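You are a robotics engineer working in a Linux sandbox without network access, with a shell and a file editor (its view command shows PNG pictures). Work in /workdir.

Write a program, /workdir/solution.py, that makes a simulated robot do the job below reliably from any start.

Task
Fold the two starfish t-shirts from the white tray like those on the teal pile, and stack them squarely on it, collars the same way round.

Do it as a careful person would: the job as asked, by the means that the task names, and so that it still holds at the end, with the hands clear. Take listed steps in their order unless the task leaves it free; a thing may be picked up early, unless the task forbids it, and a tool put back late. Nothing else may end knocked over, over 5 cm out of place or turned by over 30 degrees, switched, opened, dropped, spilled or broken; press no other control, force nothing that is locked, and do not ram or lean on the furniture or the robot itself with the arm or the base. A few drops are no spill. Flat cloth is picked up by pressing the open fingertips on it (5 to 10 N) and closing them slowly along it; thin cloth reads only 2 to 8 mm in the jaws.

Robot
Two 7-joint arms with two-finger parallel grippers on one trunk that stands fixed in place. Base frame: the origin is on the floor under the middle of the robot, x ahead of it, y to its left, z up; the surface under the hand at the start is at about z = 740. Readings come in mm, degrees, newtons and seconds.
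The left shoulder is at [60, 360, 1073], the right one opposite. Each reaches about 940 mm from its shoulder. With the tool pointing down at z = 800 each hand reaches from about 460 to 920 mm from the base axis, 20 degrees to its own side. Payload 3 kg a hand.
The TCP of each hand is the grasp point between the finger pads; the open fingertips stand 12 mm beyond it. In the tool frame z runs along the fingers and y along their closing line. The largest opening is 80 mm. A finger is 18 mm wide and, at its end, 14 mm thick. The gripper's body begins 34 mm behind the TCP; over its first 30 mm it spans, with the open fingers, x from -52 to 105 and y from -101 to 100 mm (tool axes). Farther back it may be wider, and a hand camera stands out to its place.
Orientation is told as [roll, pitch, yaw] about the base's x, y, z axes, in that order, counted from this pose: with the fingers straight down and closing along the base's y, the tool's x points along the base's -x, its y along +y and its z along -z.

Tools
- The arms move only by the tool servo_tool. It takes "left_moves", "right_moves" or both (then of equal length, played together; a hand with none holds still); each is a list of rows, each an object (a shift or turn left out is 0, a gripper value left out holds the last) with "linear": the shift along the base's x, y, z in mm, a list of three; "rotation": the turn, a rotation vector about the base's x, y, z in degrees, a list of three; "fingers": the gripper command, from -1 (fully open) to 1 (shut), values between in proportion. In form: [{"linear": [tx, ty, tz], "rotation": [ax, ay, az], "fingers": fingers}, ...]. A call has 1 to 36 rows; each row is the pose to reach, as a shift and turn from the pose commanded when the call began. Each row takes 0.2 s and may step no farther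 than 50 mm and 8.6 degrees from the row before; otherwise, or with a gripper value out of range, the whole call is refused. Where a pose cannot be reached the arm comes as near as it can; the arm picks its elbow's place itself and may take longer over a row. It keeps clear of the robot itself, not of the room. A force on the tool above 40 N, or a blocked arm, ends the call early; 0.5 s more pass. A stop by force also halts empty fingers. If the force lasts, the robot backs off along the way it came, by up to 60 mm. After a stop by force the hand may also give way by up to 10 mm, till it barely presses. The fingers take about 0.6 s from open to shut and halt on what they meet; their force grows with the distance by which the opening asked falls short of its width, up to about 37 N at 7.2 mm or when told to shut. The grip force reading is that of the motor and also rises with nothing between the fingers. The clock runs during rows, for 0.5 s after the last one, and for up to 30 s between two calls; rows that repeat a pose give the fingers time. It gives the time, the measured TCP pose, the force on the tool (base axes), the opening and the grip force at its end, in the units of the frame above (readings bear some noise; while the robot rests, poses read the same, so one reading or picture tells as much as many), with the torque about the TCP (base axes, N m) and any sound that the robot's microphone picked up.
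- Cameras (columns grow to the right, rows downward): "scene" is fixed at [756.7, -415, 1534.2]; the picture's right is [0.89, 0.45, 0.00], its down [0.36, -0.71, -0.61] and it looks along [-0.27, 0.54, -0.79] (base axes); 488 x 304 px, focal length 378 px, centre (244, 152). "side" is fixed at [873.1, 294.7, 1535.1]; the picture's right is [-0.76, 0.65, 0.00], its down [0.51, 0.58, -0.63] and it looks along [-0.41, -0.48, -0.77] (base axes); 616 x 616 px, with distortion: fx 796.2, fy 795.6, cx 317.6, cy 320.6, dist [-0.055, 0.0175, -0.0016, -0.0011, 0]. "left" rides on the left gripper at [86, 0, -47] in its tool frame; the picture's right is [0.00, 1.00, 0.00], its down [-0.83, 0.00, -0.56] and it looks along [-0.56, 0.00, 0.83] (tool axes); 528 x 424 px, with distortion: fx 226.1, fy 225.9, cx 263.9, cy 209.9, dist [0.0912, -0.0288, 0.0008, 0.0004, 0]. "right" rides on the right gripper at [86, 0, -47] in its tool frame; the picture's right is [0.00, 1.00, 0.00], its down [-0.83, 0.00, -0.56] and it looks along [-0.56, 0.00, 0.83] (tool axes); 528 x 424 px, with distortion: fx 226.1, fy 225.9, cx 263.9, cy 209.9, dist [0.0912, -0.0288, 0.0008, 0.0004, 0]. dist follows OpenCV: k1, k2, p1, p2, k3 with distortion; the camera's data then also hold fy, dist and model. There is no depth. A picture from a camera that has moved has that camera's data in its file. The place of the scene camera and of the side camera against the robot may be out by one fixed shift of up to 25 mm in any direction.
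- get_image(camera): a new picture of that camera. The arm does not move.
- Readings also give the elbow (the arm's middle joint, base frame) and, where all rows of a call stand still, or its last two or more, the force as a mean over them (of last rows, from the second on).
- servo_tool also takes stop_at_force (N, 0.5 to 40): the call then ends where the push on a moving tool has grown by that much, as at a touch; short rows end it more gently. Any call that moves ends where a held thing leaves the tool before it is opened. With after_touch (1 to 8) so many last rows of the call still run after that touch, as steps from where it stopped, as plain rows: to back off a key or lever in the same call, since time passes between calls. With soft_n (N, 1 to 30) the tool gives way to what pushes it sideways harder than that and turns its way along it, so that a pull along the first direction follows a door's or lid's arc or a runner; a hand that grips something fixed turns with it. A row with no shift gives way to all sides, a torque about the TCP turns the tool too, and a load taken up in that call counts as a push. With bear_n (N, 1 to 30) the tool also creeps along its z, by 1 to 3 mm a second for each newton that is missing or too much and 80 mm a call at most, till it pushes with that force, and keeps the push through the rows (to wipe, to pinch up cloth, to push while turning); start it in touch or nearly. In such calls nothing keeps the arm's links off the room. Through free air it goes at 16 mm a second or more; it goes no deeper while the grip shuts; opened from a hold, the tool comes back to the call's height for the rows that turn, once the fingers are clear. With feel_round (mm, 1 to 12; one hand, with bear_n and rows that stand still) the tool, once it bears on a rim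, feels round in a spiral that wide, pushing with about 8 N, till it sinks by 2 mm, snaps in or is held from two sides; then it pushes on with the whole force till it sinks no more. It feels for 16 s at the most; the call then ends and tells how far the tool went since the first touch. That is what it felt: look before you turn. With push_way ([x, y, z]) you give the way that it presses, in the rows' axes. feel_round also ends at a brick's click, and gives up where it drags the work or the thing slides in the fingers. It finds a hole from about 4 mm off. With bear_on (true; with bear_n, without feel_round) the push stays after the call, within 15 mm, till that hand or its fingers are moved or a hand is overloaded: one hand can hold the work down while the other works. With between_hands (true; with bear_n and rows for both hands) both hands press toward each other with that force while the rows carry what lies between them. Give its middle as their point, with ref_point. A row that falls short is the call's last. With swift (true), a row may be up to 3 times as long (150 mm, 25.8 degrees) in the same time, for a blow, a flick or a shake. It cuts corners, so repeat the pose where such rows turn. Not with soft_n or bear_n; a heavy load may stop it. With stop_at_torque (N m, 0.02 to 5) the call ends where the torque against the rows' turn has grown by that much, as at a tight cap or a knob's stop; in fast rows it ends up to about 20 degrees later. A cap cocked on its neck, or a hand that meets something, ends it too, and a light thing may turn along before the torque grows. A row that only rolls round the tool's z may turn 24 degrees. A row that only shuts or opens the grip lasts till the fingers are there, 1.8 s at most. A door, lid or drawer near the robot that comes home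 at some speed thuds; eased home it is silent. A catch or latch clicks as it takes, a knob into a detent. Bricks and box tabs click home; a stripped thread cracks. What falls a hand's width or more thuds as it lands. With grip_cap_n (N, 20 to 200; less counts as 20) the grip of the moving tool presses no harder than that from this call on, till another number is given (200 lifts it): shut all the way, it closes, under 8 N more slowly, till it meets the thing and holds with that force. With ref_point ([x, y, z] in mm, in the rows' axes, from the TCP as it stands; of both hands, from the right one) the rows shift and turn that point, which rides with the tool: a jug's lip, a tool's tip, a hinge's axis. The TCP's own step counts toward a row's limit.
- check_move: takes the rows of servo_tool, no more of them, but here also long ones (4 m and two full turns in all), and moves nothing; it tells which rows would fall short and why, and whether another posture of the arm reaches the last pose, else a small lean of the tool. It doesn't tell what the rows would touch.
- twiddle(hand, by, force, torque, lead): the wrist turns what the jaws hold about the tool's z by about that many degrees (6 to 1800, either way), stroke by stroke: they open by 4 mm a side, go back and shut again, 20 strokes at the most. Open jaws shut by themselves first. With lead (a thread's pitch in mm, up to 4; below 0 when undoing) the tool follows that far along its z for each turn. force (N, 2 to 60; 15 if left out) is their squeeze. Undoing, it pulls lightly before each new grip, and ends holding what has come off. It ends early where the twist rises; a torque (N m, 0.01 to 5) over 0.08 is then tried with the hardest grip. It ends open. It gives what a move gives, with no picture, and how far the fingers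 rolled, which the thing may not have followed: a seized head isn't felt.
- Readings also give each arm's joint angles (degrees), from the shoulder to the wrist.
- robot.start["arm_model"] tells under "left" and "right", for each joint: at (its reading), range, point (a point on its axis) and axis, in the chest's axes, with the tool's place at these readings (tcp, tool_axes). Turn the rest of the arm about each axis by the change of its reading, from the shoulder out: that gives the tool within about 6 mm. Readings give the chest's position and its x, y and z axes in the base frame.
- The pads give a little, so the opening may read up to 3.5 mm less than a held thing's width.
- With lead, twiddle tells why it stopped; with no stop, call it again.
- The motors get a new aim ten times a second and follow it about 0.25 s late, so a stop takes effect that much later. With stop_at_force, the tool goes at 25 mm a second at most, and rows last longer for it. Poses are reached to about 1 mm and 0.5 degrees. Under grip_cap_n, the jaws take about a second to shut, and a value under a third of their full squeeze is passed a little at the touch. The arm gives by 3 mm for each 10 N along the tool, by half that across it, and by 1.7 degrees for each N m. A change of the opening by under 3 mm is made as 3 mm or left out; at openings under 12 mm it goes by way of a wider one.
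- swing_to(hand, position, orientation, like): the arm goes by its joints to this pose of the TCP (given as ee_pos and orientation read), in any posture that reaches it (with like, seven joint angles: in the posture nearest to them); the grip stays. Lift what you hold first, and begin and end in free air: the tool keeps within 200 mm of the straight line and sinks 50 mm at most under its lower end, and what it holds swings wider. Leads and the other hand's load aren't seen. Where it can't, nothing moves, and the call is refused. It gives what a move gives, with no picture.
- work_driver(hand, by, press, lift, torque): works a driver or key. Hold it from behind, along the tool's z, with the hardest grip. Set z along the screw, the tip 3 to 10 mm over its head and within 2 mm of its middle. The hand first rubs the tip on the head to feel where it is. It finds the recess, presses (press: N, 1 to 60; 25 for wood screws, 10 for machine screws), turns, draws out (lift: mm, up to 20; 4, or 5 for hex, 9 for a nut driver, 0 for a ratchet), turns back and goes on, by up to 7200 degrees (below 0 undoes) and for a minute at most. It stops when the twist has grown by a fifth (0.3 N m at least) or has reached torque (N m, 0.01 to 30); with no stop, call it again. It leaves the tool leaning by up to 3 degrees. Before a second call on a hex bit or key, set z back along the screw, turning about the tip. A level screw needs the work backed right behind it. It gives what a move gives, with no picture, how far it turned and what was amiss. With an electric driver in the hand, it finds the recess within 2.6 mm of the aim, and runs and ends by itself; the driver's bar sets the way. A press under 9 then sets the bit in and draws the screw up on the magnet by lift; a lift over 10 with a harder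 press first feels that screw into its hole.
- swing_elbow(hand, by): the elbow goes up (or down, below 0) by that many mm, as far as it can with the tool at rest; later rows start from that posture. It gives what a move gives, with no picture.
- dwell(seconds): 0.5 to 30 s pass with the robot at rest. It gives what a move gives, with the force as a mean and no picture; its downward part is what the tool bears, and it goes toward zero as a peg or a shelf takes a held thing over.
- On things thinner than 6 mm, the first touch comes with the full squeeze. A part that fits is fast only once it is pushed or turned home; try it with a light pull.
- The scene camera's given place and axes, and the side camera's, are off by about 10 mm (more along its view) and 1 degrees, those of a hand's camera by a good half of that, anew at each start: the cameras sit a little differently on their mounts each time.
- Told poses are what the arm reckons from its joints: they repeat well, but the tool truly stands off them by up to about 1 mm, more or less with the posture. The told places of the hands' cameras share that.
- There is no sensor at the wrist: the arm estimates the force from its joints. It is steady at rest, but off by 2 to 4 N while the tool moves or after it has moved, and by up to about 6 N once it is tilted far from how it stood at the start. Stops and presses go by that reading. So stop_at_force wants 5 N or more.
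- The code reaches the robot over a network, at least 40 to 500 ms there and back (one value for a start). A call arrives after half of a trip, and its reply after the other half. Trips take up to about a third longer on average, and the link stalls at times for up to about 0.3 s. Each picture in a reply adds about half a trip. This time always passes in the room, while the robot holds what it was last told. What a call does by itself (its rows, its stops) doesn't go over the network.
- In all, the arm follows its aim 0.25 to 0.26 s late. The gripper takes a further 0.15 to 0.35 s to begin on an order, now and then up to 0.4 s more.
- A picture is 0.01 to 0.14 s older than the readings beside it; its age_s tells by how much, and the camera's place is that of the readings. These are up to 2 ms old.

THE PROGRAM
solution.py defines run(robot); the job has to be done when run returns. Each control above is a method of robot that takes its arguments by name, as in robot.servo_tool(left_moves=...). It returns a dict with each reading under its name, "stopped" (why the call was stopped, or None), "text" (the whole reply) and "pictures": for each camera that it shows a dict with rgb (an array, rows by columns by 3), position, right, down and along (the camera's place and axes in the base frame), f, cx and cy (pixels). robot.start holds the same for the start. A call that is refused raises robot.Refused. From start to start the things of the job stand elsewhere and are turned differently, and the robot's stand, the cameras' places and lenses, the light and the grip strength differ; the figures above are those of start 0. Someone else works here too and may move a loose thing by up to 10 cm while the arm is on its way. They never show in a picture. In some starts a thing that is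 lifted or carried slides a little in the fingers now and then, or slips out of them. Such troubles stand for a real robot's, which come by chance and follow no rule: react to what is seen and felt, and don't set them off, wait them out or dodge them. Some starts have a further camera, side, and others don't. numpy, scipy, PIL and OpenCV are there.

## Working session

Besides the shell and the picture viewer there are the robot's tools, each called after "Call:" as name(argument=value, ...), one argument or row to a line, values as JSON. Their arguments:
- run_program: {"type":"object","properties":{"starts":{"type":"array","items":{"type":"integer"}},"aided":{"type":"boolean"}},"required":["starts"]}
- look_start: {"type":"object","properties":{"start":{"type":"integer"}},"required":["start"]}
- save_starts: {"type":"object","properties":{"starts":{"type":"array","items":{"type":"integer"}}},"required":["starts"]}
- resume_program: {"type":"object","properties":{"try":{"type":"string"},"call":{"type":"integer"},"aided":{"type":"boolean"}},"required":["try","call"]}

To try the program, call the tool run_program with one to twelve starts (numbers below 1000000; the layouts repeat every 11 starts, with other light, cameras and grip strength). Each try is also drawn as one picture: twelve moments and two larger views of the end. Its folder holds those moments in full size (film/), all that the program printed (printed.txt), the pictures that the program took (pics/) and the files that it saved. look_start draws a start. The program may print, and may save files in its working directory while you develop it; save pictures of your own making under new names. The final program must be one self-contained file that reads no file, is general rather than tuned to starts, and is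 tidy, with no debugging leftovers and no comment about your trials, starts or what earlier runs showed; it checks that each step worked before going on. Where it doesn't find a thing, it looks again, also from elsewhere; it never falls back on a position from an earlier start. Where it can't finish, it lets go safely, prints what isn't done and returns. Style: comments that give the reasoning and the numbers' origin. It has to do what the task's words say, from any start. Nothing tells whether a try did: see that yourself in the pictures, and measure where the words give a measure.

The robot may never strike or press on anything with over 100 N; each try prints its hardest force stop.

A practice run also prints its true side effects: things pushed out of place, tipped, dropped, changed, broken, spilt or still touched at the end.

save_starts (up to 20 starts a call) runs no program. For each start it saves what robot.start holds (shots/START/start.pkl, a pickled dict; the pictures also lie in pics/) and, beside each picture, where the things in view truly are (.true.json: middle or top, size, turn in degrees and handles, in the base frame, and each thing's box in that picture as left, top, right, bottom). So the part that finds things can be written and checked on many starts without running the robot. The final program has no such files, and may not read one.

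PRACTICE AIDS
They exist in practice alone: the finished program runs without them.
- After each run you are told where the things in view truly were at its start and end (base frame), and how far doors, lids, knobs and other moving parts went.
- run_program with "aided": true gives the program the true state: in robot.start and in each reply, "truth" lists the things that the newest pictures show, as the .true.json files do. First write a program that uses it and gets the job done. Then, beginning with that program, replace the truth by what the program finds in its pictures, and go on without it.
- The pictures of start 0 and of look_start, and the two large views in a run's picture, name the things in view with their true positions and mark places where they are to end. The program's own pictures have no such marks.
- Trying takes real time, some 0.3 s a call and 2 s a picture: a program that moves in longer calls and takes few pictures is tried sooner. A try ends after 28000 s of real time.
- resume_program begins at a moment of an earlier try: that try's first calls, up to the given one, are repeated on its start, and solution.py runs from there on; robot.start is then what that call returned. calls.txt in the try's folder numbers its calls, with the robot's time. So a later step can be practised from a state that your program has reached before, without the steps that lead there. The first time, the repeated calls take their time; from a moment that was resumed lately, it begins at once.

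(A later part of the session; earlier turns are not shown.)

```bash
cd /workdir; ls runs; for s in 20 22; do echo == $s; cat runs/018_start$s/printed.txt | cut -c1-220; done
```

```text
002_start1
003_start0
004_start0
005_start0
005_start1
005_start10
005_start2
005_start3
005_start4
005_start5
005_start6
005_start7
005_start8
005_start9
006_start0
006_start1
006_start2
006_start4
006_start5
006_start9
007_start5
008_start5
009_start5
010_start5
011_start5
012_start5
013_start5
014_start5
015_start5
016_start5
017_start5
018_start20
018_start21
018_start22
018_start23
018_start24
018_start25
== 20
  1 _do/survey                   n= 3 t=  1.5 dt=1.5 real=1 |l [410, 210, 975] F=[0, -1, 1] g=79.9 |r [572, -120, 1144] F=[-1, 0, 0] g=79.9
  3 _do/survey                   n= 1 t=  2.6 dt=1.1 real=1 |l [410, 210, 975] F=[0, -1, 1] g=79.9 |r [572, -120, 1144] F=[0, 0, 0] g=79.9
  TRAY (array([460.,   0.]), np.float64(-6.7)) shift [0. 0.] edge 143.0 work [ 510. -120.]
  5 _do/survey                   n= 8 t=  5.5 dt=2.9 real=2 |l [410, 210, 975] F=[0, -1, 0] g=79.9 |r [406, 32, 1145] F=[0, -1, 2] g=79.9
  7 _do/survey                   n= 8 t=  8.1 dt=2.6 real=2 |l [410, 210, 974] F=[0, -1, 1] g=79.9 |r [522, 0, 1143] F=[0, 0, -1] g=79.9
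  TRAY (array([455.,   4.]), np.float64(-6.3)) shift [0. 0.] edge 143.0 work [ 510. -120.]
  TRAY (array([460.,   2.]), np.float64(-6.3)) shift [0. 0.] edge 143.0 work [ 510. -120.]
  9 _do/slide_tray               n= 2 t= 10.2 dt=2.1 real=2 |l [410, 211, 974] F=[0, -1, 1] g=79.9 |r [571, -119, 1145] F=[0, 1, 1] g=79.9
  TRAY (array([458.,   0.]), np.float64(-6.6)) shift [-0.5  2.5] edge 143.0 work [ 510. -120.]
 11 _do/slide_tray               n= 3 t= 12.4 dt=2.2 real=2 |l [410, 210, 976] F=[0, -1, 1] g=79.9 |r [543, -103, 900] F=[-1, 2, 1] g=43.9
 12 _do/slide_tray               n= 3 t= 13.6 dt=1.2 real=2 |r [543, -104, 772] F=[-1, -1, 0] g=43.9
 13 _do/slide_tray               n= 1 t= 15.1 dt=1.5 real=4 |r [543, -104, 772] F=[-1, -2, 1] g=2.9
 14 _do/slide_tray               n=18 t= 19.3 dt=4.2 real=29 |r [792, -422, 772] F=[-2, 0, 1] g=2.9
 15 slide_tray/put_down          n= 1 t= 20.7 dt=1.4 real=11 |r [792, -422, 772] F=[0, 1, -1] g=40.0
 16 slide_tray/put_down          n= 3 t= 22.1 dt=1.4 real=2 |r [792, -422, 902] F=[1, 1, 0] g=40.0
 17 _do/slide_tray               n= 5 t= 23.8 dt=1.7 real=2 |l [410, 209, 975] F=[0, -1, 0] g=79.9 |r [782, -334, 1143] F=[-1, 1, -1] g=79.9
  TRAY (array([ 883., -325.]), np.float64(-90.9)) shift [-0.5  2.5] edge 143.0 work [ 510. -120.]
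 19 fold_and_stack/find          n= 3 t= 26.4 dt=2.6 real=2 |l [410, 211, 976] F=[0, -1, 0] g=79.9 |r [572, -120, 1145] F=[-1, 0, 0] g=79.9
  VIEW 1 blue area=23 at [788.  50.] cut=False
 21 fold_and_stack/find          n= 2 t= 28.9 dt=2.5 real=2 |l [410, 210, 974] F=[1, -2, 0] g=79.9 |r [696, -35, 1144] F=[-1, -1, 0] g=79.9
  VIEW 2 blue area=23 at [790.  53.] cut=False
  PACKET at [787.  51.] ang=-13.9 171x159 fill=0.831 over=1 printed=False
 23 spread/find                  n= 1 t= 30.1 dt=1.2 real=1 |l [410, 211, 975] F=[1, -2, 0] g=79.9 |r [696, -35, 1144] F=[-1, -1, 0] g=79.9
  VIEW 3 blue area=23 at [794.  55.] cut=False
  LIE ov=0.371 up=False at [744. 120.] ang=-145 fold=180,0 {'shoulder': (0, 0), 'hem': (0, 0), 'sleeve': (0, 0)}
 25 draw_out/find                n= 1 t= 31.7 dt=1.6 real=1 |l [410, 210, 975] F=[1, -1, -1] g=79.9 |r [696, -35, 1144] F=[0, -1, 0] g=79.9
  VIEW 4 blue area=19 at [776.  46.] cut=False
 27 shake_out/draw_out           n=11 t= 34.9 dt=3.2 real=3 |l [410, 210, 975] F=[0, -1, 0] g=79.9 |r [762, 52, 910] F=[0, 0, 1] g=40.0
 28 shake_out/draw_out           n= 2 t= 36.0 dt=1.1 real=3 |r [762, 51, 824] F=[-1, 0, 1] g=40.0
 29 shake_out/draw_out           n= 1 t= 41.7 dt=5.7 real=73 |r [762, 51, 824] F=[-1, 0, 1] g=4.0
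 30 shake_out/draw_out           n=36 t= 49.5 dt=7.8 real=92 |r [509, -350, 795] F=[-2, 1, -1] g=3.2
 31 draw_out/put_down            n= 1 t= 50.9 dt=1.4 real=13 |r [510, -349, 795] F=[0, 0, 1] g=50.0
 32 draw_out/put_down            n= 3 t= 52.1 dt=1.2 real=3 |r [509, -390, 905] F=[1, -1, 0] g=50.0
 33 shake_out/find               n= 4 t= 53.9 dt=1.8 real=2 |l [409, 211, 975] F=[1, -1, 0] g=79.9 |r [572, -119, 1144] F=[1, 0, 0] g=79.9
  VIEW 5 blue area=34 at [ 519. -246.] cut=False
 35 spread/shake_out             n= 7 t= 57.0 dt=3.1 real=3 |l [512, -153, 834] F=[0, -1, 0] g=30.6 |r [521, -459, 1021] F=[0, 1, 0] g=79.9
 36 _pi/pinch                    n= 2 t= 58.2 dt=1.2 real=5 |l [512, -151, 765] F=[-1, -1, 1] g=30.6
 37 _pi/pinch                    n= 7 t= 65.0 dt=6.8 real=153 |l [513, -152, 756] F=[0, -1, 7] g=3.2
 38 spread/shake_out             n=27 t= 71.2 dt=6.2 real=143 |l [509, 81, 987] F=[0, -1, 0] g=2.2
 39 spread/shake_out             n= 3 t= 72.4 dt=1.2 real=14 |r [541, -208, 1064] F=[0, 1, 2] g=79.9
  VIEW 6 blue area=30 at [508. -49.] cut=False
 41 spread/shake_out             n= 5 t= 75.1 dt=2.7 real=42 |r [490, -184, 835] F=[0, 0, 0] g=30.2
 42 _pi/pinch                    n= 2 t= 76.2 dt=1.1 real=22 |r [490, -184, 763] F=[0, 0, 3] g=30.2
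 43 _pi/pinch                    n= 7 t= 79.6 dt=3.4 real=93 |r [490, -184, 758] F=[0, 1, 7] g=5.0
 44 spread/shake_out             n=20 t= 85.0 dt=5.4 real=157 |l [317, 86, 1055] F=[0, -2, 0] g=2.2 |r [316, -266, 1053] F=[0, 0, 1] g=4.7
 45 shake_out/stretch_and_lay    n=19 t= 87.5 dt=2.5 real=57 |l [316, 113, 1056] F=[-1, -4, 1] g=2.2 |r [316, -293, 1054] F=[-1, 4, 0] g=4.7
 46 shake_out/stretch_and_lay    n=12 t= 90.6 dt=3.1 real=58 |l [619, 110, 765] F=[-1, -3, 0] g=2.2 |r [619, -290, 765] F=[-2, 4, 0] g=4.7
 47 stretch_and_lay/put_down     n= 1 t= 92.6 dt=2.0 real=14 |l [619, 110, 765] F=[0, -1, 0] g=30.2 |r [618, -291, 765] F=[-1, 0, -1] g=29.9
 48 stretch_and_lay/put_down     n= 2 t= 93.6 dt=1.0 real=5 |l [618, 111, 844] F=[0, -1, -1] g=30.2 |r [619, -291, 844] F=[0, 1, 0] g=29.9
 49 spread/find                  n= 5 t= 96.1 dt=2.5 real=4 |l [410, 210, 976] F=[1, 0, 1] g=30.2 |r [572, -120, 1144] F=[0, 1, 1] g=79.9
  VIEW 7 blue area=78 at [522. -85.] cut=False
  LIE ov=0.902 up=False at [591. -80.] ang=6 fold=91,62 {'shoulder': (0, 0), 'hem': (2, 2), 'sleeve': (0, 0)}
  CAN True 87 
 52 hang_and_lay/pinch_and_follow n= 5 t= 99.5 dt=3.4 real=2 |l [392, 20, 836] F=[0, -1, 1] g=30.2 |r [418, -231, 835] F=[0, 0, 0] g=29.5
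 53 _pi/pinch                    n= 2 t=101.3 dt=1.8 real=6 |l [392, 20, 759] F=[1, 0, 1] g=30.2 |r [417, -230, 761] F=[2, 0, 1] g=29.5
 54 _pi/pinch                    n= 5 t=103.5 dt=2.2 real=13 |l [392, 19, 755] F=[1, 0, 7] g=3.2 |r [418, -229, 754] F=[-2, 2, 11] g=3.2
 55 hang_and_lay/pinch_and_follow n=15 t=107.1 dt=3.6 real=22 |l [749, 6, 1143] F=[0, -2, 0] g=3.2 |r [750, -246, 1142] F=[0, 0, 1] g=3.2
 56 hang_and_lay/stretch_and_lay n= 8 t=109.0 dt=1.9 real=9 |l [749, 21, 1143] F=[0, -4, 1] g=3.2 |r [749, -260, 1144] F=[-1, 2, 1] g=3.2
 57 hang_and_lay/stretch_and_lay n=14 t=112.4 dt=3.4 real=19 |l [356, 19, 766] F=[1, -4, 1] g=3.2 |r [354, -259, 765] F=[0, 4, 0] g=3.2
 58 stretch_and_lay/put_down     n= 1 t=113.8 dt=1.4 real=7 |l [355, 19, 766] F=[1, -2, 1] g=30.2 |r [355, -259, 764] F=[0, 1, -1] g=30.2
 59 stretch_and_lay/put_down     n= 2 t=115.7 dt=1.9 real=6 |l [357, 19, 846] F=[0, 0, 1] g=30.2 |r [355, -259, 845] F=[0, 0, 0] g=30.2
 60 spread/find                  n= 5 t=117.5 dt=1.8 real=2 |l [410, 210, 975] F=[-1, -1, 0] g=30.2 |r [572, -120, 1143] F=[1, 0, 0] g=79.6
  VIEW 8 blue area=106 at [ 515. -114.] cut=False
  LIE ov=0.923 up=False at [ 517. -112.] ang=-1 fold=271,182 {'shoulder': (2, 2), 'hem': (0, 0), 'sleeve': (0, 0)}
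  FLAT False ov=0.873 off=[18.  8.] ang=-0 [11, 25, 36, 15, 14, 13]
  CAN True 64 
 63 hang_and_lay/pinch_and_follow n= 5 t=120.9 dt=3.4 real=2 |l [652, -5, 836] F=[0, 0, 1] g=30.2 |r [648, -222, 837] F=[0, 1, 1] g=29.9
 64 _pi/pinch                    n= 2 t=122.7 dt=1.8 real=7 |l [651, -4, 759] F=[0, -1, 0] g=30.2 |r [648, -226, 759] F=[-1, -1, 1] g=29.9
 65 _pi/pinch                    n= 5 t=129.1 dt=6.4 real=46 |l [652, -4, 755] F=[0, -2, 7] g=4.0 |r [649, -226, 754] F=[0, 1, 7] g=2.2
 66 hang_and_lay/pinch_and_follow n=14 t=133.3 dt=4.2 real=32 |l [280, -10, 1121] F=[0, -1, 0] g=4.0 |r [280, -230, 1122] F=[0, 1, 1] g=2.2
 67 hang_and_lay/stretch_and_lay n= 7 t=135.7 dt=2.4 real=15 |l [279, 13, 1125] F=[0, -6, 0] g=4.0 |r [280, -252, 1124] F=[0, 3, 1] g=2.2
 68 hang_and_lay/stretch_and_lay n=13 t=138.9 dt=3.2 real=22 |l [654, 9, 765] F=[-1, -2, 0] g=4.0 |r [655, -249, 766] F=[-2, 3, 2] g=2.2
 69 stretch_and_lay/put_down     n= 1 t=140.2 dt=1.3 real=9 |l [655, 10, 764] F=[-1, 0, 0] g=29.9 |r [655, -250, 766] F=[-1, 0, 1] g=30.2
 70 stretch_and_lay/put_down     n= 2 t=141.3 dt=1.1 real=6 |l [656, 10, 844] F=[0, -1, 0] g=29.9 |r [655, -250, 846] F=[-2, 0, 0] g=30.2
 71 spread/find                  n= 5 t=143.7 dt=2.4 real=5 |l [410, 209, 976] F=[0, 0, 0] g=29.9 |r [573, -120, 1144] F=[0, 0, 0] g=79.9
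  VIEW 9 blue area=112 at [ 524. -127.] cut=False
  LIE ov=0.936 up=False at [ 539. -124.] ang=-0 fold=25,211 {'shoulder': (2, 2), 'hem': (2, 2), 'sleeve': (0, 2)}
  FLAT False ov=0.925 off=[29. -4.] ang=-0 [9, 10, 24, 12, 9, 11]
  CAN True 53 
 74 hang_and_lay/pinch_and_follow n= 5 t=146.4 dt=2.7 real=2 |l [666, -18, 836] F=[0, 0, 0] g=29.9 |r [662, -227, 836] F=[-1, 0, 1] g=29.9
 75 _pi/pinch                    n= 2 t=148.2 dt=1.8 real=7 |l [666, -16, 759] F=[1, -2, 1] g=29.9 |r [662, -230, 758] F=[-2, 0, 0] g=29.9
 76 _pi/pinch                    n= 5 t=154.7 dt=6.5 real=127 |l [666, -18, 754] F=[-2, 1, 7] g=4.0 |r [662, -229, 754] F=[-1, 2, 7] g=2.2
 77 hang_and_lay/pinch_and_follow n=14 t=158.8 dt=4.1 real=74 |l [280, -14, 1122] F=[-1, -1, 0] g=4.0 |r [279, -225, 1121] F=[1, 0, 1] g=2.2
 78 hang_and_lay/stretch_and_lay n= 8 t=160.7 dt=1.9 real=28 |l [280, -1, 1123] F=[-1, -4, 1] g=4.0 |r [280, -239, 1123] F=[0, 4, 1] g=2.2
 79 hang_and_lay/stretch_and_lay n=13 t=163.9 dt=3.2 real=50 |l [655, -4, 766] F=[-2, -2, 1] g=4.0 |r [654, -236, 765] F=[0, 2, 1] g=2.2
 80 stretch_and_lay/put_down     n= 1 t=165.1 dt=1.2 real=31 |l [655, -2, 765] F=[-2, 0, 1] g=29.9 |r [655, -237, 764] F=[0, 0, 1] g=30.2
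 81 stretch_and_lay/put_down     n= 2 t=166.9 dt=1.8 real=11 |l [654, -2, 846] F=[0, 0, 0] g=29.9 |r [655, -237, 845] F=[0, 1, 0] g=30.2
 82 spread/find                  n= 5 t=168.5 dt=1.6 real=2 |l [410, 210, 974] F=[1, 0, 1] g=29.9 |r [573, -121, 1143] F=[2, -1, -1] g=79.9
  VIEW 10 blue area=106 at [ 516. -126.] cut=False
  LIE ov=0.917 up=False at [ 520. -124.] ang=0 fold=270,184 {'shoulder': (2, 2), 'hem': (0, 0), 'sleeve': (0, 0)}
  FLAT False ov=0.875 off=[18. -3.] ang=1 [5, 22, 31, 11, 19, 36]
 84 spread/shake_out             n= 5 t=171.2 dt=2.7 real=3 |l [354, -2, 837] F=[0, -1, 1] g=29.9 |r [518, -459, 1022] F=[0, 2, 0] g=79.9
 85 _pi/pinch                    n= 2 t=172.2 dt=1.0 real=4 |l [354, -2, 764] F=[0, 0, 1] g=29.9
 86 _pi/pinch                    n= 7 t=179.1 dt=6.9 real=115 |l [354, -2, 754] F=[0, 0, 8] g=3.2
 87 spread/shake_out             n=27 t=185.1 dt=6.0 real=104 |l [510, 80, 988] F=[-1, -1, 0] g=3.2
 88 spread/shake_out             n= 3 t=186.3 dt=1.2 real=22 |r [541, -207, 1065] F=[1, 2, 2] g=79.9
  VIEW 11 blue area=31 at [525. -53.] cut=False
 90 spread/shake_out             n= 4 t=188.5 dt=2.2 real=38 |r [538, -213, 835] F=[-1, 1, 0] g=30.2
 91 _pi/pinch                    n= 2 t=189.6 dt=1.1 real=18 |r [538, -214, 763] F=[-1, 0, 1] g=30.2
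 92 _pi/pinch                    n= 7 t=196.4 dt=6.8 real=134 |r [539, -213, 756] F=[-1, 1, 7] g=2.9
 93 spread/shake_out             n=19 t=200.8 dt=4.4 real=102 |l [316, 98, 1054] F=[1, -1, -1] g=3.2 |r [315, -278, 1051] F=[-2, 1, 0] g=2.9
time limit
== 22
  1 _do/survey                   n= 3 t=  2.3 dt=2.3 real=2 |l [410, 209, 975] F=[0, 2, 0] g=80.2 |r [572, -120, 1144] F=[-2, -1, -1] g=80.2
  3 _do/survey                   n= 1 t=  4.0 dt=1.7 real=1 |l [410, 127, 976] F=[0, 2, 2] g=80.2 |r [572, -202, 1145] F=[-1, -3, -1] g=80.2
  TRAY (array([ 449., -192.]), np.float64(-11.8)) shift [0. 0.] edge 45.0 work [ 510. -200.]
  5 _do/survey                   n= 8 t=  8.2 dt=4.2 real=3 |l [410, 134, 975] F=[0, 0, 1] g=80.2 |r [395, -158, 1144] F=[2, 0, -1] g=80.2
  7 _do/survey                   n= 8 t= 11.2 dt=3.0 real=2 |l [410, 130, 975] F=[-1, 0, 1] g=80.2 |r [511, -192, 1144] F=[-2, 0, -1] g=80.2
  TRAY (array([ 453., -190.]), np.float64(-11.7)) shift [0. 0.] edge 45.0 work [ 510. -200.]
  TRAY (array([ 448., -192.]), np.float64(-11.7)) shift [0. 0.] edge 45.0 work [ 510. -200.]
  9 _do/slide_tray               n= 1 t= 13.6 dt=2.4 real=2 |l [410, 130, 975] F=[-2, 0, 0] g=80.2 |r [571, -200, 1146] F=[0, 0, -1] g=80.2
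  TRAY (array([ 451., -190.]), np.float64(-11.8)) shift [-1.6 -2.2] edge 45.0 work [ 510. -200.]
 11 _do/slide_tray               n= 3 t= 16.7 dt=3.1 real=2 |l [410, 130, 974] F=[-1, 0, 1] g=80.2 |r [527, -300, 899] F=[0, 0, 1] g=44.1
 12 _do/slide_tray               n= 3 t= 18.4 dt=1.7 real=1 |r [525, -301, 771] F=[0, -1, -1] g=44.1
 13 _do/slide_tray               n= 1 t= 20.2 dt=1.8 real=6 |r [525, -301, 771] F=[0, -1, 0] g=3.0
 14 _do/slide_tray               n=16 t= 24.2 dt=4.0 real=29 |r [792, -520, 771] F=[0, -1, 0] g=3.0
 15 slide_tray/put_down          n= 1 t= 25.6 dt=1.4 real=9 |r [793, -519, 772] F=[1, -1, 0] g=39.9
 16 slide_tray/put_down          n= 3 t= 27.8 dt=2.2 real=5 |r [792, -520, 902] F=[1, -1, -2] g=39.9
 17 _do/slide_tray               n= 5 t= 29.8 dt=2.0 real=2 |l [410, 130, 975] F=[-1, -1, 1] g=80.2 |r [780, -411, 1144] F=[0, 0, 1] g=79.8
  TRAY (array([ 884., -424.]), np.float64(-90.5)) shift [-1.6 -2.2] edge 45.0 work [ 510. -200.]
 19 fold_and_stack/find          n= 3 t= 32.9 dt=3.1 real=2 |l [410, 130, 975] F=[-1, 0, 0] g=80.2 |r [573, -202, 1145] F=[-1, 0, -1] g=79.8
  VIEW 1 blue area=23 at [ 810. -100.] cut=False
 21 fold_and_stack/find          n= 2 t= 35.0 dt=2.1 real=2 |l [410, 130, 975] F=[-3, 1, 0] g=80.2 |r [745, -143, 1145] F=[0, 1, 0] g=79.8
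  VIEW 2 blue area=22 at [ 809. -100.] cut=False
  PACKET at [ 806. -102.] ang=-1.8 164x160 fill=0.846 over=2 printed=False
 23 spread/find                  n= 1 t= 37.3 dt=2.3 real=2 |l [410, 130, 974] F=[-2, 0, 0] g=80.2 |r [746, -143, 1143] F=[-1, 0, -1] g=79.8
  VIEW 3 blue area=23 at [812. -99.] cut=False
  LIE ov=0.389 up=False at [ 728. -170.] ang=-16 fold=180,1 {'shoulder': (0, 0), 'hem': (0, 0), 'sleeve': (0, 0)}
 25 draw_out/find                n= 1 t= 39.5 dt=2.2 real=2 |l [410, 130, 976] F=[-2, -1, 0] g=80.2 |r [746, -144, 1144] F=[-1, 0, -1] g=79.8
  VIEW 4 blue area=19 at [ 797. -104.] cut=False
 27 shake_out/draw_out           n=11 t= 43.3 dt=3.8 real=3 |l [410, 130, 975] F=[-1, 0, -1] g=80.2 |r [786, -96, 909] F=[1, 0, 0] g=39.9
 28 shake_out/draw_out           n= 2 t= 44.5 dt=1.2 real=5 |r [786, -96, 826] F=[0, 0, -1] g=39.9
 29 shake_out/draw_out           n= 1 t= 45.9 dt=1.4 real=20 |r [786, -96, 826] F=[0, 0, -1] g=2.3
 30 shake_out/draw_out           n=35 t= 53.8 dt=7.9 real=102 |r [510, -430, 795] F=[0, 1, 0] g=2.3
 31 draw_out/put_down            n= 1 t= 55.4 dt=1.6 real=20 |r [510, -430, 795] F=[1, 0, 0] g=49.8
 32 draw_out/put_down            n= 3 t= 56.9 dt=1.5 real=13 |r [510, -470, 905] F=[1, -1, -2] g=49.8
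 33 shake_out/find               n= 4 t= 58.9 dt=2.0 real=2 |l [410, 130, 976] F=[-1, -1, 0] g=80.2 |r [572, -200, 1144] F=[-2, 0, -1] g=79.8
  VIEW 5 blue area=29 at [ 521. -321.] cut=False
 35 spread/shake_out             n= 4 t= 62.3 dt=3.4 real=3 |l [550, -238, 835] F=[-1, 1, 1] g=29.6 |r [521, -539, 1020] F=[0, -1, -1] g=79.8
 36 _pi/pinch                    n= 2 t= 63.6 dt=1.3 real=7 |l [550, -238, 764] F=[0, 0, 2] g=29.6
 37 _pi/pinch                    n= 7 t= 70.7 dt=7.1 real=176 |l [550, -239, 756] F=[-1, 2, 7] g=3.8
 38 spread/shake_out             n=25 t= 76.5 dt=5.8 real=187 |l [510, 1, 986] F=[0, 0, 1] g=3.4
 39 spread/shake_out             n= 3 t= 78.7 dt=2.2 real=38 |r [540, -288, 1065] F=[-1, 1, -1] g=79.8
  VIEW 6 blue area=34 at [ 512. -151.] cut=False
 41 spread/shake_out             n= 4 t= 81.0 dt=2.3 real=36 |r [484, -278, 834] F=[0, 0, -1] g=29.6
 42 _pi/pinch                    n= 2 t= 82.2 dt=1.2 real=16 |r [483, -278, 764] F=[1, -1, 0] g=29.6
 43 _pi/pinch                    n= 7 t= 89.3 dt=7.1 real=137 |r [485, -278, 755] F=[0, 0, 7] g=2.3
 44 spread/shake_out             n=19 t= 93.9 dt=4.6 real=111 |l [315, 12, 1054] F=[1, -1, -1] g=3.4 |r [314, -352, 1052] F=[1, 0, -2] g=2.3
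 45 shake_out/stretch_and_lay    n=18 t= 98.3 dt=4.4 real=46 |l [315, 79, 1056] F=[0, -4, 0] g=3.0 |r [314, -420, 1055] F=[1, 3, 0] g=2.3
 46 shake_out/stretch_and_lay    n=12 t=101.5 dt=3.2 real=20 |l [620, 76, 766] F=[0, -3, 1] g=3.0 |r [620, -417, 765] F=[1, 1, 0] g=2.3
 47 stretch_and_lay/put_down     n= 1 t=103.5 dt=2.0 real=12 |l [620, 77, 766] F=[0, -2, 1] g=30.0 |r [620, -417, 765] F=[1, -2, -1] g=30.4
 48 stretch_and_lay/put_down     n= 2 t=104.8 dt=1.3 real=7 |l [620, 77, 845] F=[0, 0, 0] g=30.0 |r [620, -418, 845] F=[0, -1, 0] g=30.4
 49 spread/find                  n= 5 t=107.3 dt=2.5 real=2 |l [410, 130, 974] F=[0, 1, 1] g=30.0 |r [573, -202, 1144] F=[-1, 0, -1] g=79.8
  VIEW 7 blue area=80 at [ 533. -132.] cut=False
  LIE ov=0.894 up=True at [ 578. -120.] ang=152 fold=228,63 {'shoulder': (2, 2), 'hem': (1, 0), 'sleeve': (2, 0)}
  CAN True 81 
 52 hang_and_lay/pinch_and_follow n= 4 t=111.9 dt=4.6 real=3 |l [516, 38, 836] F=[0, -1, 0] g=30.0 |r [408, -152, 836] F=[1, 0, -2] g=29.6
 53 _pi/pinch                    n= 2 t=113.3 dt=1.4 real=4 |l [516, 39, 760] F=[0, -1, 1] g=30.0 |r [408, -154, 759] F=[1, -2, 0] g=29.6
 54 _pi/pinch                    n= 5 t=119.9 dt=6.6 real=40 |l [516, 38, 755] F=[-1, 1, 7] g=4.2 |r [408, -154, 754] F=[0, 1, 6] g=3.0
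 55 hang_and_lay/pinch_and_follow n=13 t=124.1 dt=4.2 real=26 |l [280, -89, 1122] F=[-1, 0, 1] g=4.2 |r [281, -310, 1123] F=[0, 1, -1] g=3.0
 56 hang_and_lay/stretch_and_lay n= 7 t=126.2 dt=2.1 real=10 |l [281, -74, 1124] F=[0, -3, 1] g=4.2 |r [280, -326, 1125] F=[0, 2, 0] g=3.0
 57 hang_and_lay/stretch_and_lay n=13 t=129.6 dt=3.4 real=26 |l [654, -77, 765] F=[-2, -2, 1] g=4.2 |r [655, -322, 766] F=[0, 1, 0] g=3.0
 58 stretch_and_lay/put_down     n= 1 t=131.8 dt=2.2 real=14 |l [654, -77, 765] F=[0, 0, 0] g=30.0 |r [655, -323, 765] F=[-1, 0, -1] g=30.0
 59 stretch_and_lay/put_down     n= 2 t=133.0 dt=1.2 real=9 |l [654, -77, 844] F=[0, 0, 0] g=30.0 |r [654, -324, 844] F=[-1, 0, -1] g=30.0
 60 spread/find                  n= 5 t=135.0 dt=2.0 real=4 |l [410, 130, 976] F=[0, -2, 1] g=30.0 |r [571, -198, 1145] F=[-2, 0, -1] g=79.4
  VIEW 8 blue area=109 at [ 516. -209.] cut=False
  LIE ov=0.917 up=False at [ 524. -201.] ang=1 fold=344,160 {'shoulder': (2, 2), 'hem': (0, 0), 'sleeve': (0, 0)}
  FLAT False ov=0.892 off=[16. -4.] ang=1 [7, 26, 29, 4, 15, 34]
  CAN True 58 
 63 hang_and_lay/pinch_and_follow n= 5 t=138.3 dt=3.3 real=3 |l [655, -90, 837] F=[-1, 0, 2] g=30.0 |r [661, -307, 836] F=[0, 0, 1] g=30.4
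 64 _pi/pinch                    n= 2 t=139.7 dt=1.4 real=4 |l [657, -90, 759] F=[-1, 0, -1] g=30.0 |r [661, -310, 758] F=[0, 0, 0] g=30.4
 65 _pi/pinch                    n= 5 t=146.3 dt=6.6 real=50 |l [658, -91, 755] F=[0, 0, 7] g=4.2 |r [661, -309, 755] F=[1, 0, 7] g=3.4
 66 hang_and_lay/pinch_and_follow n=14 t=150.7 dt=4.4 real=29 |l [280, -90, 1121] F=[0, -2, 1] g=4.2 |r [279, -309, 1121] F=[-1, 1, -1] g=3.4
 67 hang_and_lay/stretch_and_lay n= 7 t=152.8 dt=2.1 real=44 |l [279, -76, 1124] F=[2, -4, 1] g=4.2 |r [280, -325, 1123] F=[0, 3, -2] g=3.4
 68 hang_and_lay/stretch_and_lay n=13 t=156.2 dt=3.4 real=68 |l [654, -79, 766] F=[0, -3, 1] g=4.2 |r [656, -321, 766] F=[0, 3, 0] g=3.4
 69 stretch_and_lay/put_down     n= 1 t=158.4 dt=2.2 real=32 |l [655, -77, 765] F=[0, -1, 1] g=30.0 |r [655, -321, 765] F=[1, 0, -1] g=30.4
 70 stretch_and_lay/put_down     n= 2 t=159.7 dt=1.3 real=22 |l [655, -78, 845] F=[1, 0, 3] g=30.0 |r [655, -322, 846] F=[0, 0, 0] g=30.4
 71 spread/find                  n= 5 t=161.8 dt=2.1 real=3 |l [410, 131, 975] F=[0, -1, 1] g=30.0 |r [571, -198, 1144] F=[0, 0, -2] g=80.2
  VIEW 9 blue area=107 at [ 517. -201.] cut=False
  LIE ov=0.934 up=False at [ 535. -214.] ang=3 fold=188,144 {'shoulder': (2, 0), 'hem': (2, 0), 'sleeve': (0, 0)}
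  FLAT False ov=0.875 off=[20. -0.] ang=1 [4, 27, 27, 11, 9, 55]
 73 spread/shake_out             n= 4 t=165.0 dt=3.2 real=3 |l [584, -16, 835] F=[0, 0, 0] g=30.0 |r [520, -542, 1020] F=[-1, 0, -1] g=80.2
 74 _pi/pinch                    n= 2 t=166.4 dt=1.4 real=9 |l [584, -16, 764] F=[1, 0, 1] g=30.0
 75 _pi/pinch                    n= 7 t=169.0 dt=2.6 real=41 |l [584, -17, 758] F=[2, 0, 6] g=3.4
 76 spread/shake_out             n=30 t=176.0 dt=7.0 real=115 |l [510, 1, 988] F=[0, 0, 0] g=3.0
 77 spread/shake_out             n= 3 t=178.1 dt=2.1 real=38 |r [541, -288, 1064] F=[0, -2, -3] g=80.2
  VIEW 10 blue area=31 at [ 504. -126.] cut=False
 79 spread/shake_out             n= 3 t=181.4 dt=3.3 real=63 |r [486, -254, 834] F=[1, -1, 0] g=29.6
 80 _pi/pinch                    n= 2 t=182.6 dt=1.2 real=20 |r [486, -256, 765] F=[0, 1, -1] g=29.6
 81 _pi/pinch                    n= 7 t=189.7 dt=7.1 real=146 |r [486, -256, 755] F=[0, 0, 7] g=3.4
 82 spread/shake_out             n=16 t=193.7 dt=4.0 real=96 |l [315, 4, 1054] F=[1, 0, -2] g=3.0 |r [315, -344, 1052] F=[1, 0, -1] g=3.0
 83 shake_out/stretch_and_lay    n=20 t=196.8 dt=3.1 real=74 |l [315, 40, 1055] F=[1, -1, 2] g=3.0 |r [315, -380, 1054] F=[-1, 2, -1] g=3.0
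 84 shake_out/stretch_and_lay    n=12 t=200.0 dt=3.2 real=82 |l [619, 36, 766] F=[-1, -2, 1] g=3.0 |r [620, -376, 765] F=[0, 2, -1] g=3.0
 85 stretch_and_lay/put_down     n= 1 t=201.4 dt=1.4 real=54 |l [620, 38, 764] F=[-1, -1, 0] g=30.0 |r [620, -377, 765] F=[0, 0, -2] g=30.0
time limit
```

```bash
cd /workdir; sed -n 278,306p src/p4.py; cat dev/mont.py; python3 dev/mont.py 4 330 runs/018_start20/v007.png runs/018_start20/v008.png runs/018_start20/v009.png runs/018_start20/v010.png runs/018_start22/v007.png runs/018_start22/v008.png runs/018_start22/v009.png runs/018_start22/v005.png
```

```text
        return max(lie.stray(landmark(name, side), 60) for name in PINCH_AT) < 14

    def is_ready(self, lie):
        """Whether the shirt lies flat and face down, collar away, where both hands can fold it."""
        return (lie.overlap > 0.94 and self.lies_open(lie, 1) and self.lies_open(lie, -1) and not lie.print_up()
                and abs(lie.frame.angle) < 12 and distance(lie.frame.world(CENTRE), self.work + (15, 0)) < 45)

    def spread(self, colour, spot):
        """Open the shirt out until it is ready to fold, and tell how it lies."""
        area_before = 0
        for _ in range(9):
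            patch, spot = self.find(colour, spot, TABLE + 5), self.work
            lie = self.matcher.match(patch)
            flat = Lie(patch, lie.frame, Fold()).refined()
            if self.is_ready(flat):
                return flat
            # A loose fit may misplace the corners. If hanging by them gained nothing, shake it out afresh.
            trusted = lie.overlap > 0.94 or lie.overlap > 0.85 and patch.area > 1.05 * area_before
            area_before = patch.area
            if not (trusted and self.hang_and_lay(lie)):
                self.shake_out(colour, patch)
                area_before = 0
        raise Setback(f"the {colour} shirt doesn't lie flat")

    # ---- folding

    def fold_over(self, starts, ends, line, splays, arch, end_height, gap=30, thickness=8):
        """Pinch two points and carry them over to their ends along flattened half circles."""
        starts, ends = np.array(starts), np.array(ends)
import sys, glob, cv2, numpy as np, os
def mont(files, out, cols=3, h=424, label=True):
    ims=[]
    for f in files:
        im=cv2.imread(f)
        im=cv2.resize(im,(int(round(im.shape[1]*h/im.shape[0])),h),interpolation=cv2.INTER_AREA if im.shape[0]>h else cv2.INTER_CUBIC)
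        if label: cv2.putText(im,os.path.basename(f)[:-4],(3,14),0,0.5,(0,255,255),1)
        ims.append(im)
    rows=[np.hstack(ims[i:i+cols]) for i in range(0,len(ims),cols)]
    W=max(r.shape[1] for r in rows)
    cv2.imwrite(out,np.vstack([np.pad(r,((0,0),(0,W-r.shape[1]),(0,0))) for r in rows]))
if __name__=='__main__':
    cols=int(sys.argv[1]); h=int(sys.argv[2]); files=[]
    for a in sys.argv[3:]:
        files+= [f for f in sorted(glob.glob(a+'/pics/*.png')) if '/000_' not in f] if os.path.isdir(a) else [a]
    mont(files,'/workdir/tmp/a.png',cols,h)
```

View /workdir/tmp/a.png

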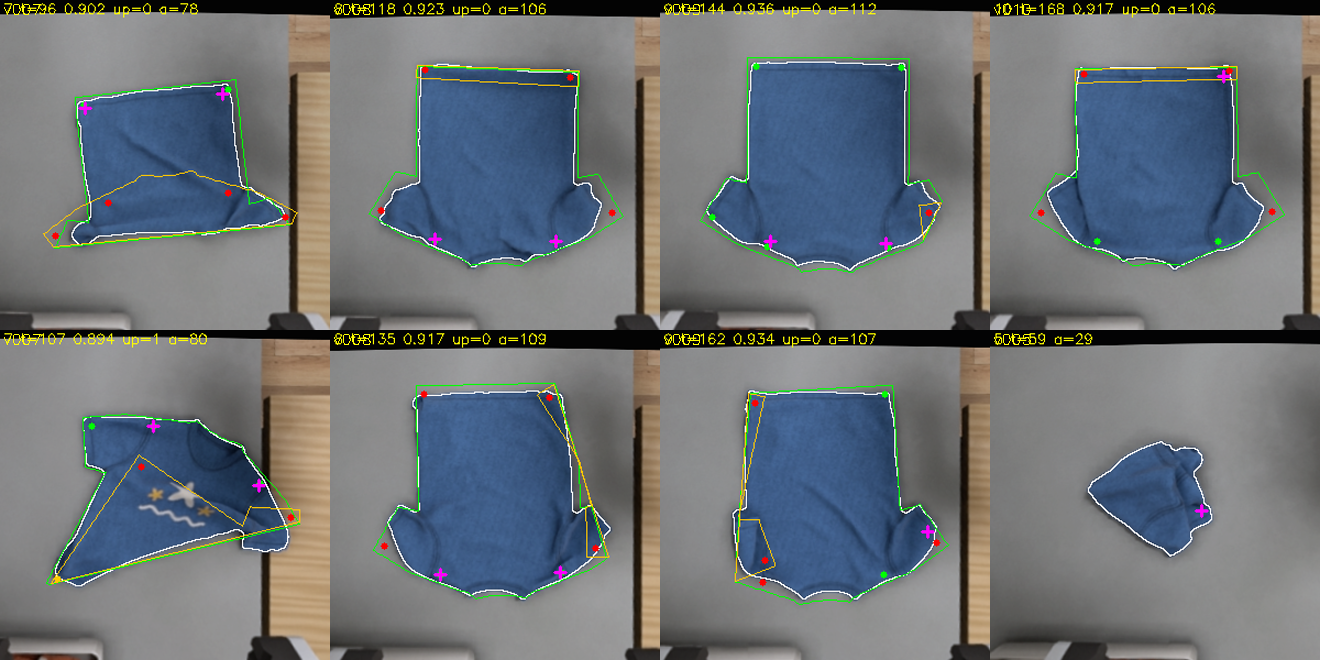

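```bash
cd /workdir; for s in 21 23 24 25; do echo == $s; grep -E "VIEW|LIE|FLAT|REFIT|STRIP|Setback|CAN|PACKET" runs/018_start$s/printed.txt | cut -c1-200 | tail -n +5; done; python3 dev/mont.py 6 260 $(for s in 21 23 24 25; do ls runs/018_start$s/v*.png | tail -n 6; done)
```

```text
== 21
  LIE ov=0.363 up=True at [731. -99.] ang=-118 fold=180,-1 {'shoulder': (0, 0), 'hem': (0, 0), 'sleeve': (0, 0)}
  VIEW 4 blue area=18 at [ 792. -141.] cut=False
  VIEW 5 blue area=32 at [ 502. -306.] cut=False
  VIEW 6 blue area=31 at [531. -73.] cut=False
  VIEW 7 blue area=66 at [ 554. -129.] cut=False
  LIE ov=0.879 up=True at [ 621. -146.] ang=-115 fold=342,35 {'shoulder': (1, 2), 'hem': (0, 0), 'sleeve': (0, 2)}
  CAN False -50 
  CAN True 6 
  VIEW 8 blue area=78 at [ 518. -157.] cut=False
  LIE ov=0.839 up=False at [513. -76.] ang=94 fold=80,45 {'shoulder': (0, 0), 'hem': (2, 2), 'sleeve': (0, 0)}
  VIEW 9 blue area=35 at [ 536. -116.] cut=False
  VIEW 10 blue area=69 at [ 537. -127.] cut=False
  LIE ov=0.896 up=True at [ 599. -124.] ang=-135 fold=308,46 {'shoulder': (0, 2), 'hem': (0, 2), 'sleeve': (0, 2)}
  CAN True 38 
  VIEW 11 blue area=93 at [ 488. -100.] cut=False
  LIE ov=0.874 up=True at [484. -81.] ang=-80 fold=271,144 {'shoulder': (2, 2), 'hem': (0, 0), 'sleeve': (2, 0)}
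  CAN False -34 
  CAN False 7 right hand would fall short: row 10, 11, 12 (row 10: joint 7 at its end (1 is at the shoulder); short by 2.0 mm and 26.0 degrees; another posture of the arm reaches the l
  CAN False 35 right hand would fall short: row 10, 11, 12 (row 10: the arm would meet the other arm; short by 3.0 mm and 31.0 degrees; another posture of the arm reaches the last pose)
  CAN True 13 
== 23
  LIE ov=0.388 up=True at [ 972. -388.] ang=-91 fold=-0,0 {'shoulder': (0, 0), 'hem': (0, 0), 'sleeve': (0, 0)}
  VIEW 4 orange area=19 at [ 871. -387.] cut=False
  VIEW 5 orange area=35 at [ 496. -258.] cut=False
  VIEW 6 orange area=39 at [ 527. -107.] cut=False
Setback: stopped in row 14 (left hand): the held thing left the tool; the commanded pose is now the measured one
  VIEW 7 orange area=28 at [ 318. -317.] cut=True
  VIEW 8 orange area=31 at [ 305. -328.] cut=False
  PACKET at [ 313. -339.] ang=-48.5 254x185 fill=0.651 over=-18 printed=False
  VIEW 9 orange area=27 at [ 305. -332.] cut=False
  LIE ov=0.465 up=False at [ 211. -340.] ang=-81 fold=180,2 {'shoulder': (0, 0), 'hem': (0, 0), 'sleeve': (0, 0)}
  VIEW 10 orange area=22 at [ 307. -333.] cut=False
  VIEW 11 orange area=42 at [ 486. -253.] cut=False
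  VIEW 12 orange area=22 at [499. -79.] cut=False
  VIEW 13 orange area=52 at [ 564. -132.] cut=False
  LIE ov=0.822 up=True at [ 648. -116.] ang=91 fold=180,-2 {'shoulder': (1, 1), 'hem': (0, 0), 'sleeve': (0, 0)}
  VIEW 14 orange area=31 at [ 504. -108.] cut=False
  VIEW 15 orange area=71 at [ 548. -110.] cut=False
  LIE ov=0.897 up=False at [ 605. -108.] ang=-140 fold=305,46 {'shoulder': (2, 2), 'hem': (0, 2), 'sleeve': (0, 2)}
  CAN True 11 
== 24
  LIE ov=0.401 up=False at [ 753. -256.] ang=-15 fold=180,1 {'shoulder': (0, 0), 'hem': (0, 0), 'sleeve': (0, 0)}
  VIEW 4 blue area=19 at [ 819. -187.] cut=False
  VIEW 5 blue area=34 at [ 513. -362.] cut=False
  VIEW 6 blue area=30 at [ 497. -155.] cut=False
  VIEW 7 blue area=88 at [ 534. -190.] cut=False
  LIE ov=0.910 up=False at [ 592. -182.] ang=11 fold=96,69 {'shoulder': (0, 0), 'hem': (2, 2), 'sleeve': (0, 2)}
  CAN True 86 
  VIEW 8 blue area=116 at [ 517. -222.] cut=False
  LIE ov=0.964 up=False at [ 532. -228.] ang=-4 fold=183,182 {'shoulder': (2, 2), 'hem': (2, 2), 'sleeve': (2, 0)}
  FLAT False ov=0.952 off=[22.  3.] ang=-4 [7, 2, 4, 2, 10, 31]
  CAN True 55 
  VIEW 9 blue area=120 at [ 519. -238.] cut=False
  LIE ov=0.983 up=False at [ 533. -238.] ang=-0 fold=0,400 {'shoulder': (2, 2), 'hem': (2, 2), 'sleeve': (2, 2)}
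  FLAT True ov=0.983 off=[22. -9.] ang=-0 [1, 2, 1, 2, 5, 4]
  REFIT ov=0.983 at [ 532. -239.] ang=-0 crease [400. 400.]
  CAN True 45 
  VIEW 10 blue area=93 at [ 514. -270.] cut=False
  REFIT ov=0.972 at [ 529. -232.] ang=-0 crease [94. 85.]
  CAN False 31 left hand would fall short: row 12, 13 (row 12: the arm would meet the other arm; short by 4.0 mm and 0.0 degrees; another posture of the arm reaches the last pose)
  CAN False 24 left hand would fall short: row 12, 13 (row 12: the arm would meet the other arm; short by 10.0 mm and 0.0 degrees; another posture of the arm reaches the last pose)
Setback: the hands can't reach this fold
  VIEW 11 blue area=93 at [ 514. -270.] cut=False
  REFIT ov=0.980 at [ 529. -232.] ang=-0 crease [89. 90.]
  CAN False 32 left hand would fall short: row 13 (row 13: the arm would meet the other arm; short by 8.0 mm and 0.0 degrees; another posture of the arm reaches the last pose)
  CAN False 25 left hand would fall short: row 13 (row 13: the arm would meet the other arm; short by 8.0 mm and 0.0 degrees; another posture of the arm reaches the last pose)
Setback: the hands can't reach this fold
  VIEW 12 blue area=93 at [ 514. -270.] cut=False
  REFIT ov=0.980 at [ 529. -232.] ang=-0 crease [87. 88.]
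  CAN True 31 
== 25
  LIE ov=0.376 up=True at [ 964. -485.] ang=56 fold=180,-0 {'shoulder': (0, 0), 'hem': (0, 0), 'sleeve': (0, 0)}
  VIEW 4 orange area=18 at [ 873. -446.] cut=False
  VIEW 5 orange area=30 at [ 498. -335.] cut=False
  VIEW 6 orange area=34 at [ 509. -173.] cut=False
  VIEW 7 orange area=67 at [ 538. -178.] cut=False
  LIE ov=0.873 up=True at [ 598. -180.] ang=140 fold=230,41 {'shoulder': (2, 1), 'hem': (0, 0), 'sleeve': (2, 0)}
  CAN True 60 
  VIEW 8 orange area=90 at [ 519. -237.] cut=False
  LIE ov=0.863 up=False at [ 559. -237.] ang=0 fold=91,100 {'shoulder': (0, 0), 'hem': (0, 0), 'sleeve': (0, 0)}
  VIEW 9 orange area=35 at [ 509. -170.] cut=False
  VIEW 10 orange area=80 at [ 517. -150.] cut=False
  LIE ov=0.903 up=False at [ 580. -144.] ang=6 fold=89,70 {'shoulder': (0, 0), 'hem': (0, 2), 'sleeve': (0, 0)}
  VIEW 11 orange area=30 at [ 535. -153.] cut=False
  VIEW 12 orange area=79 at [ 528. -204.] cut=False
  LIE ov=0.915 up=False at [ 584. -196.] ang=85 fold=181,57 {'shoulder': (2, 0), 'hem': (2, 0), 'sleeve': (0, 0)}
  CAN True 142 
```

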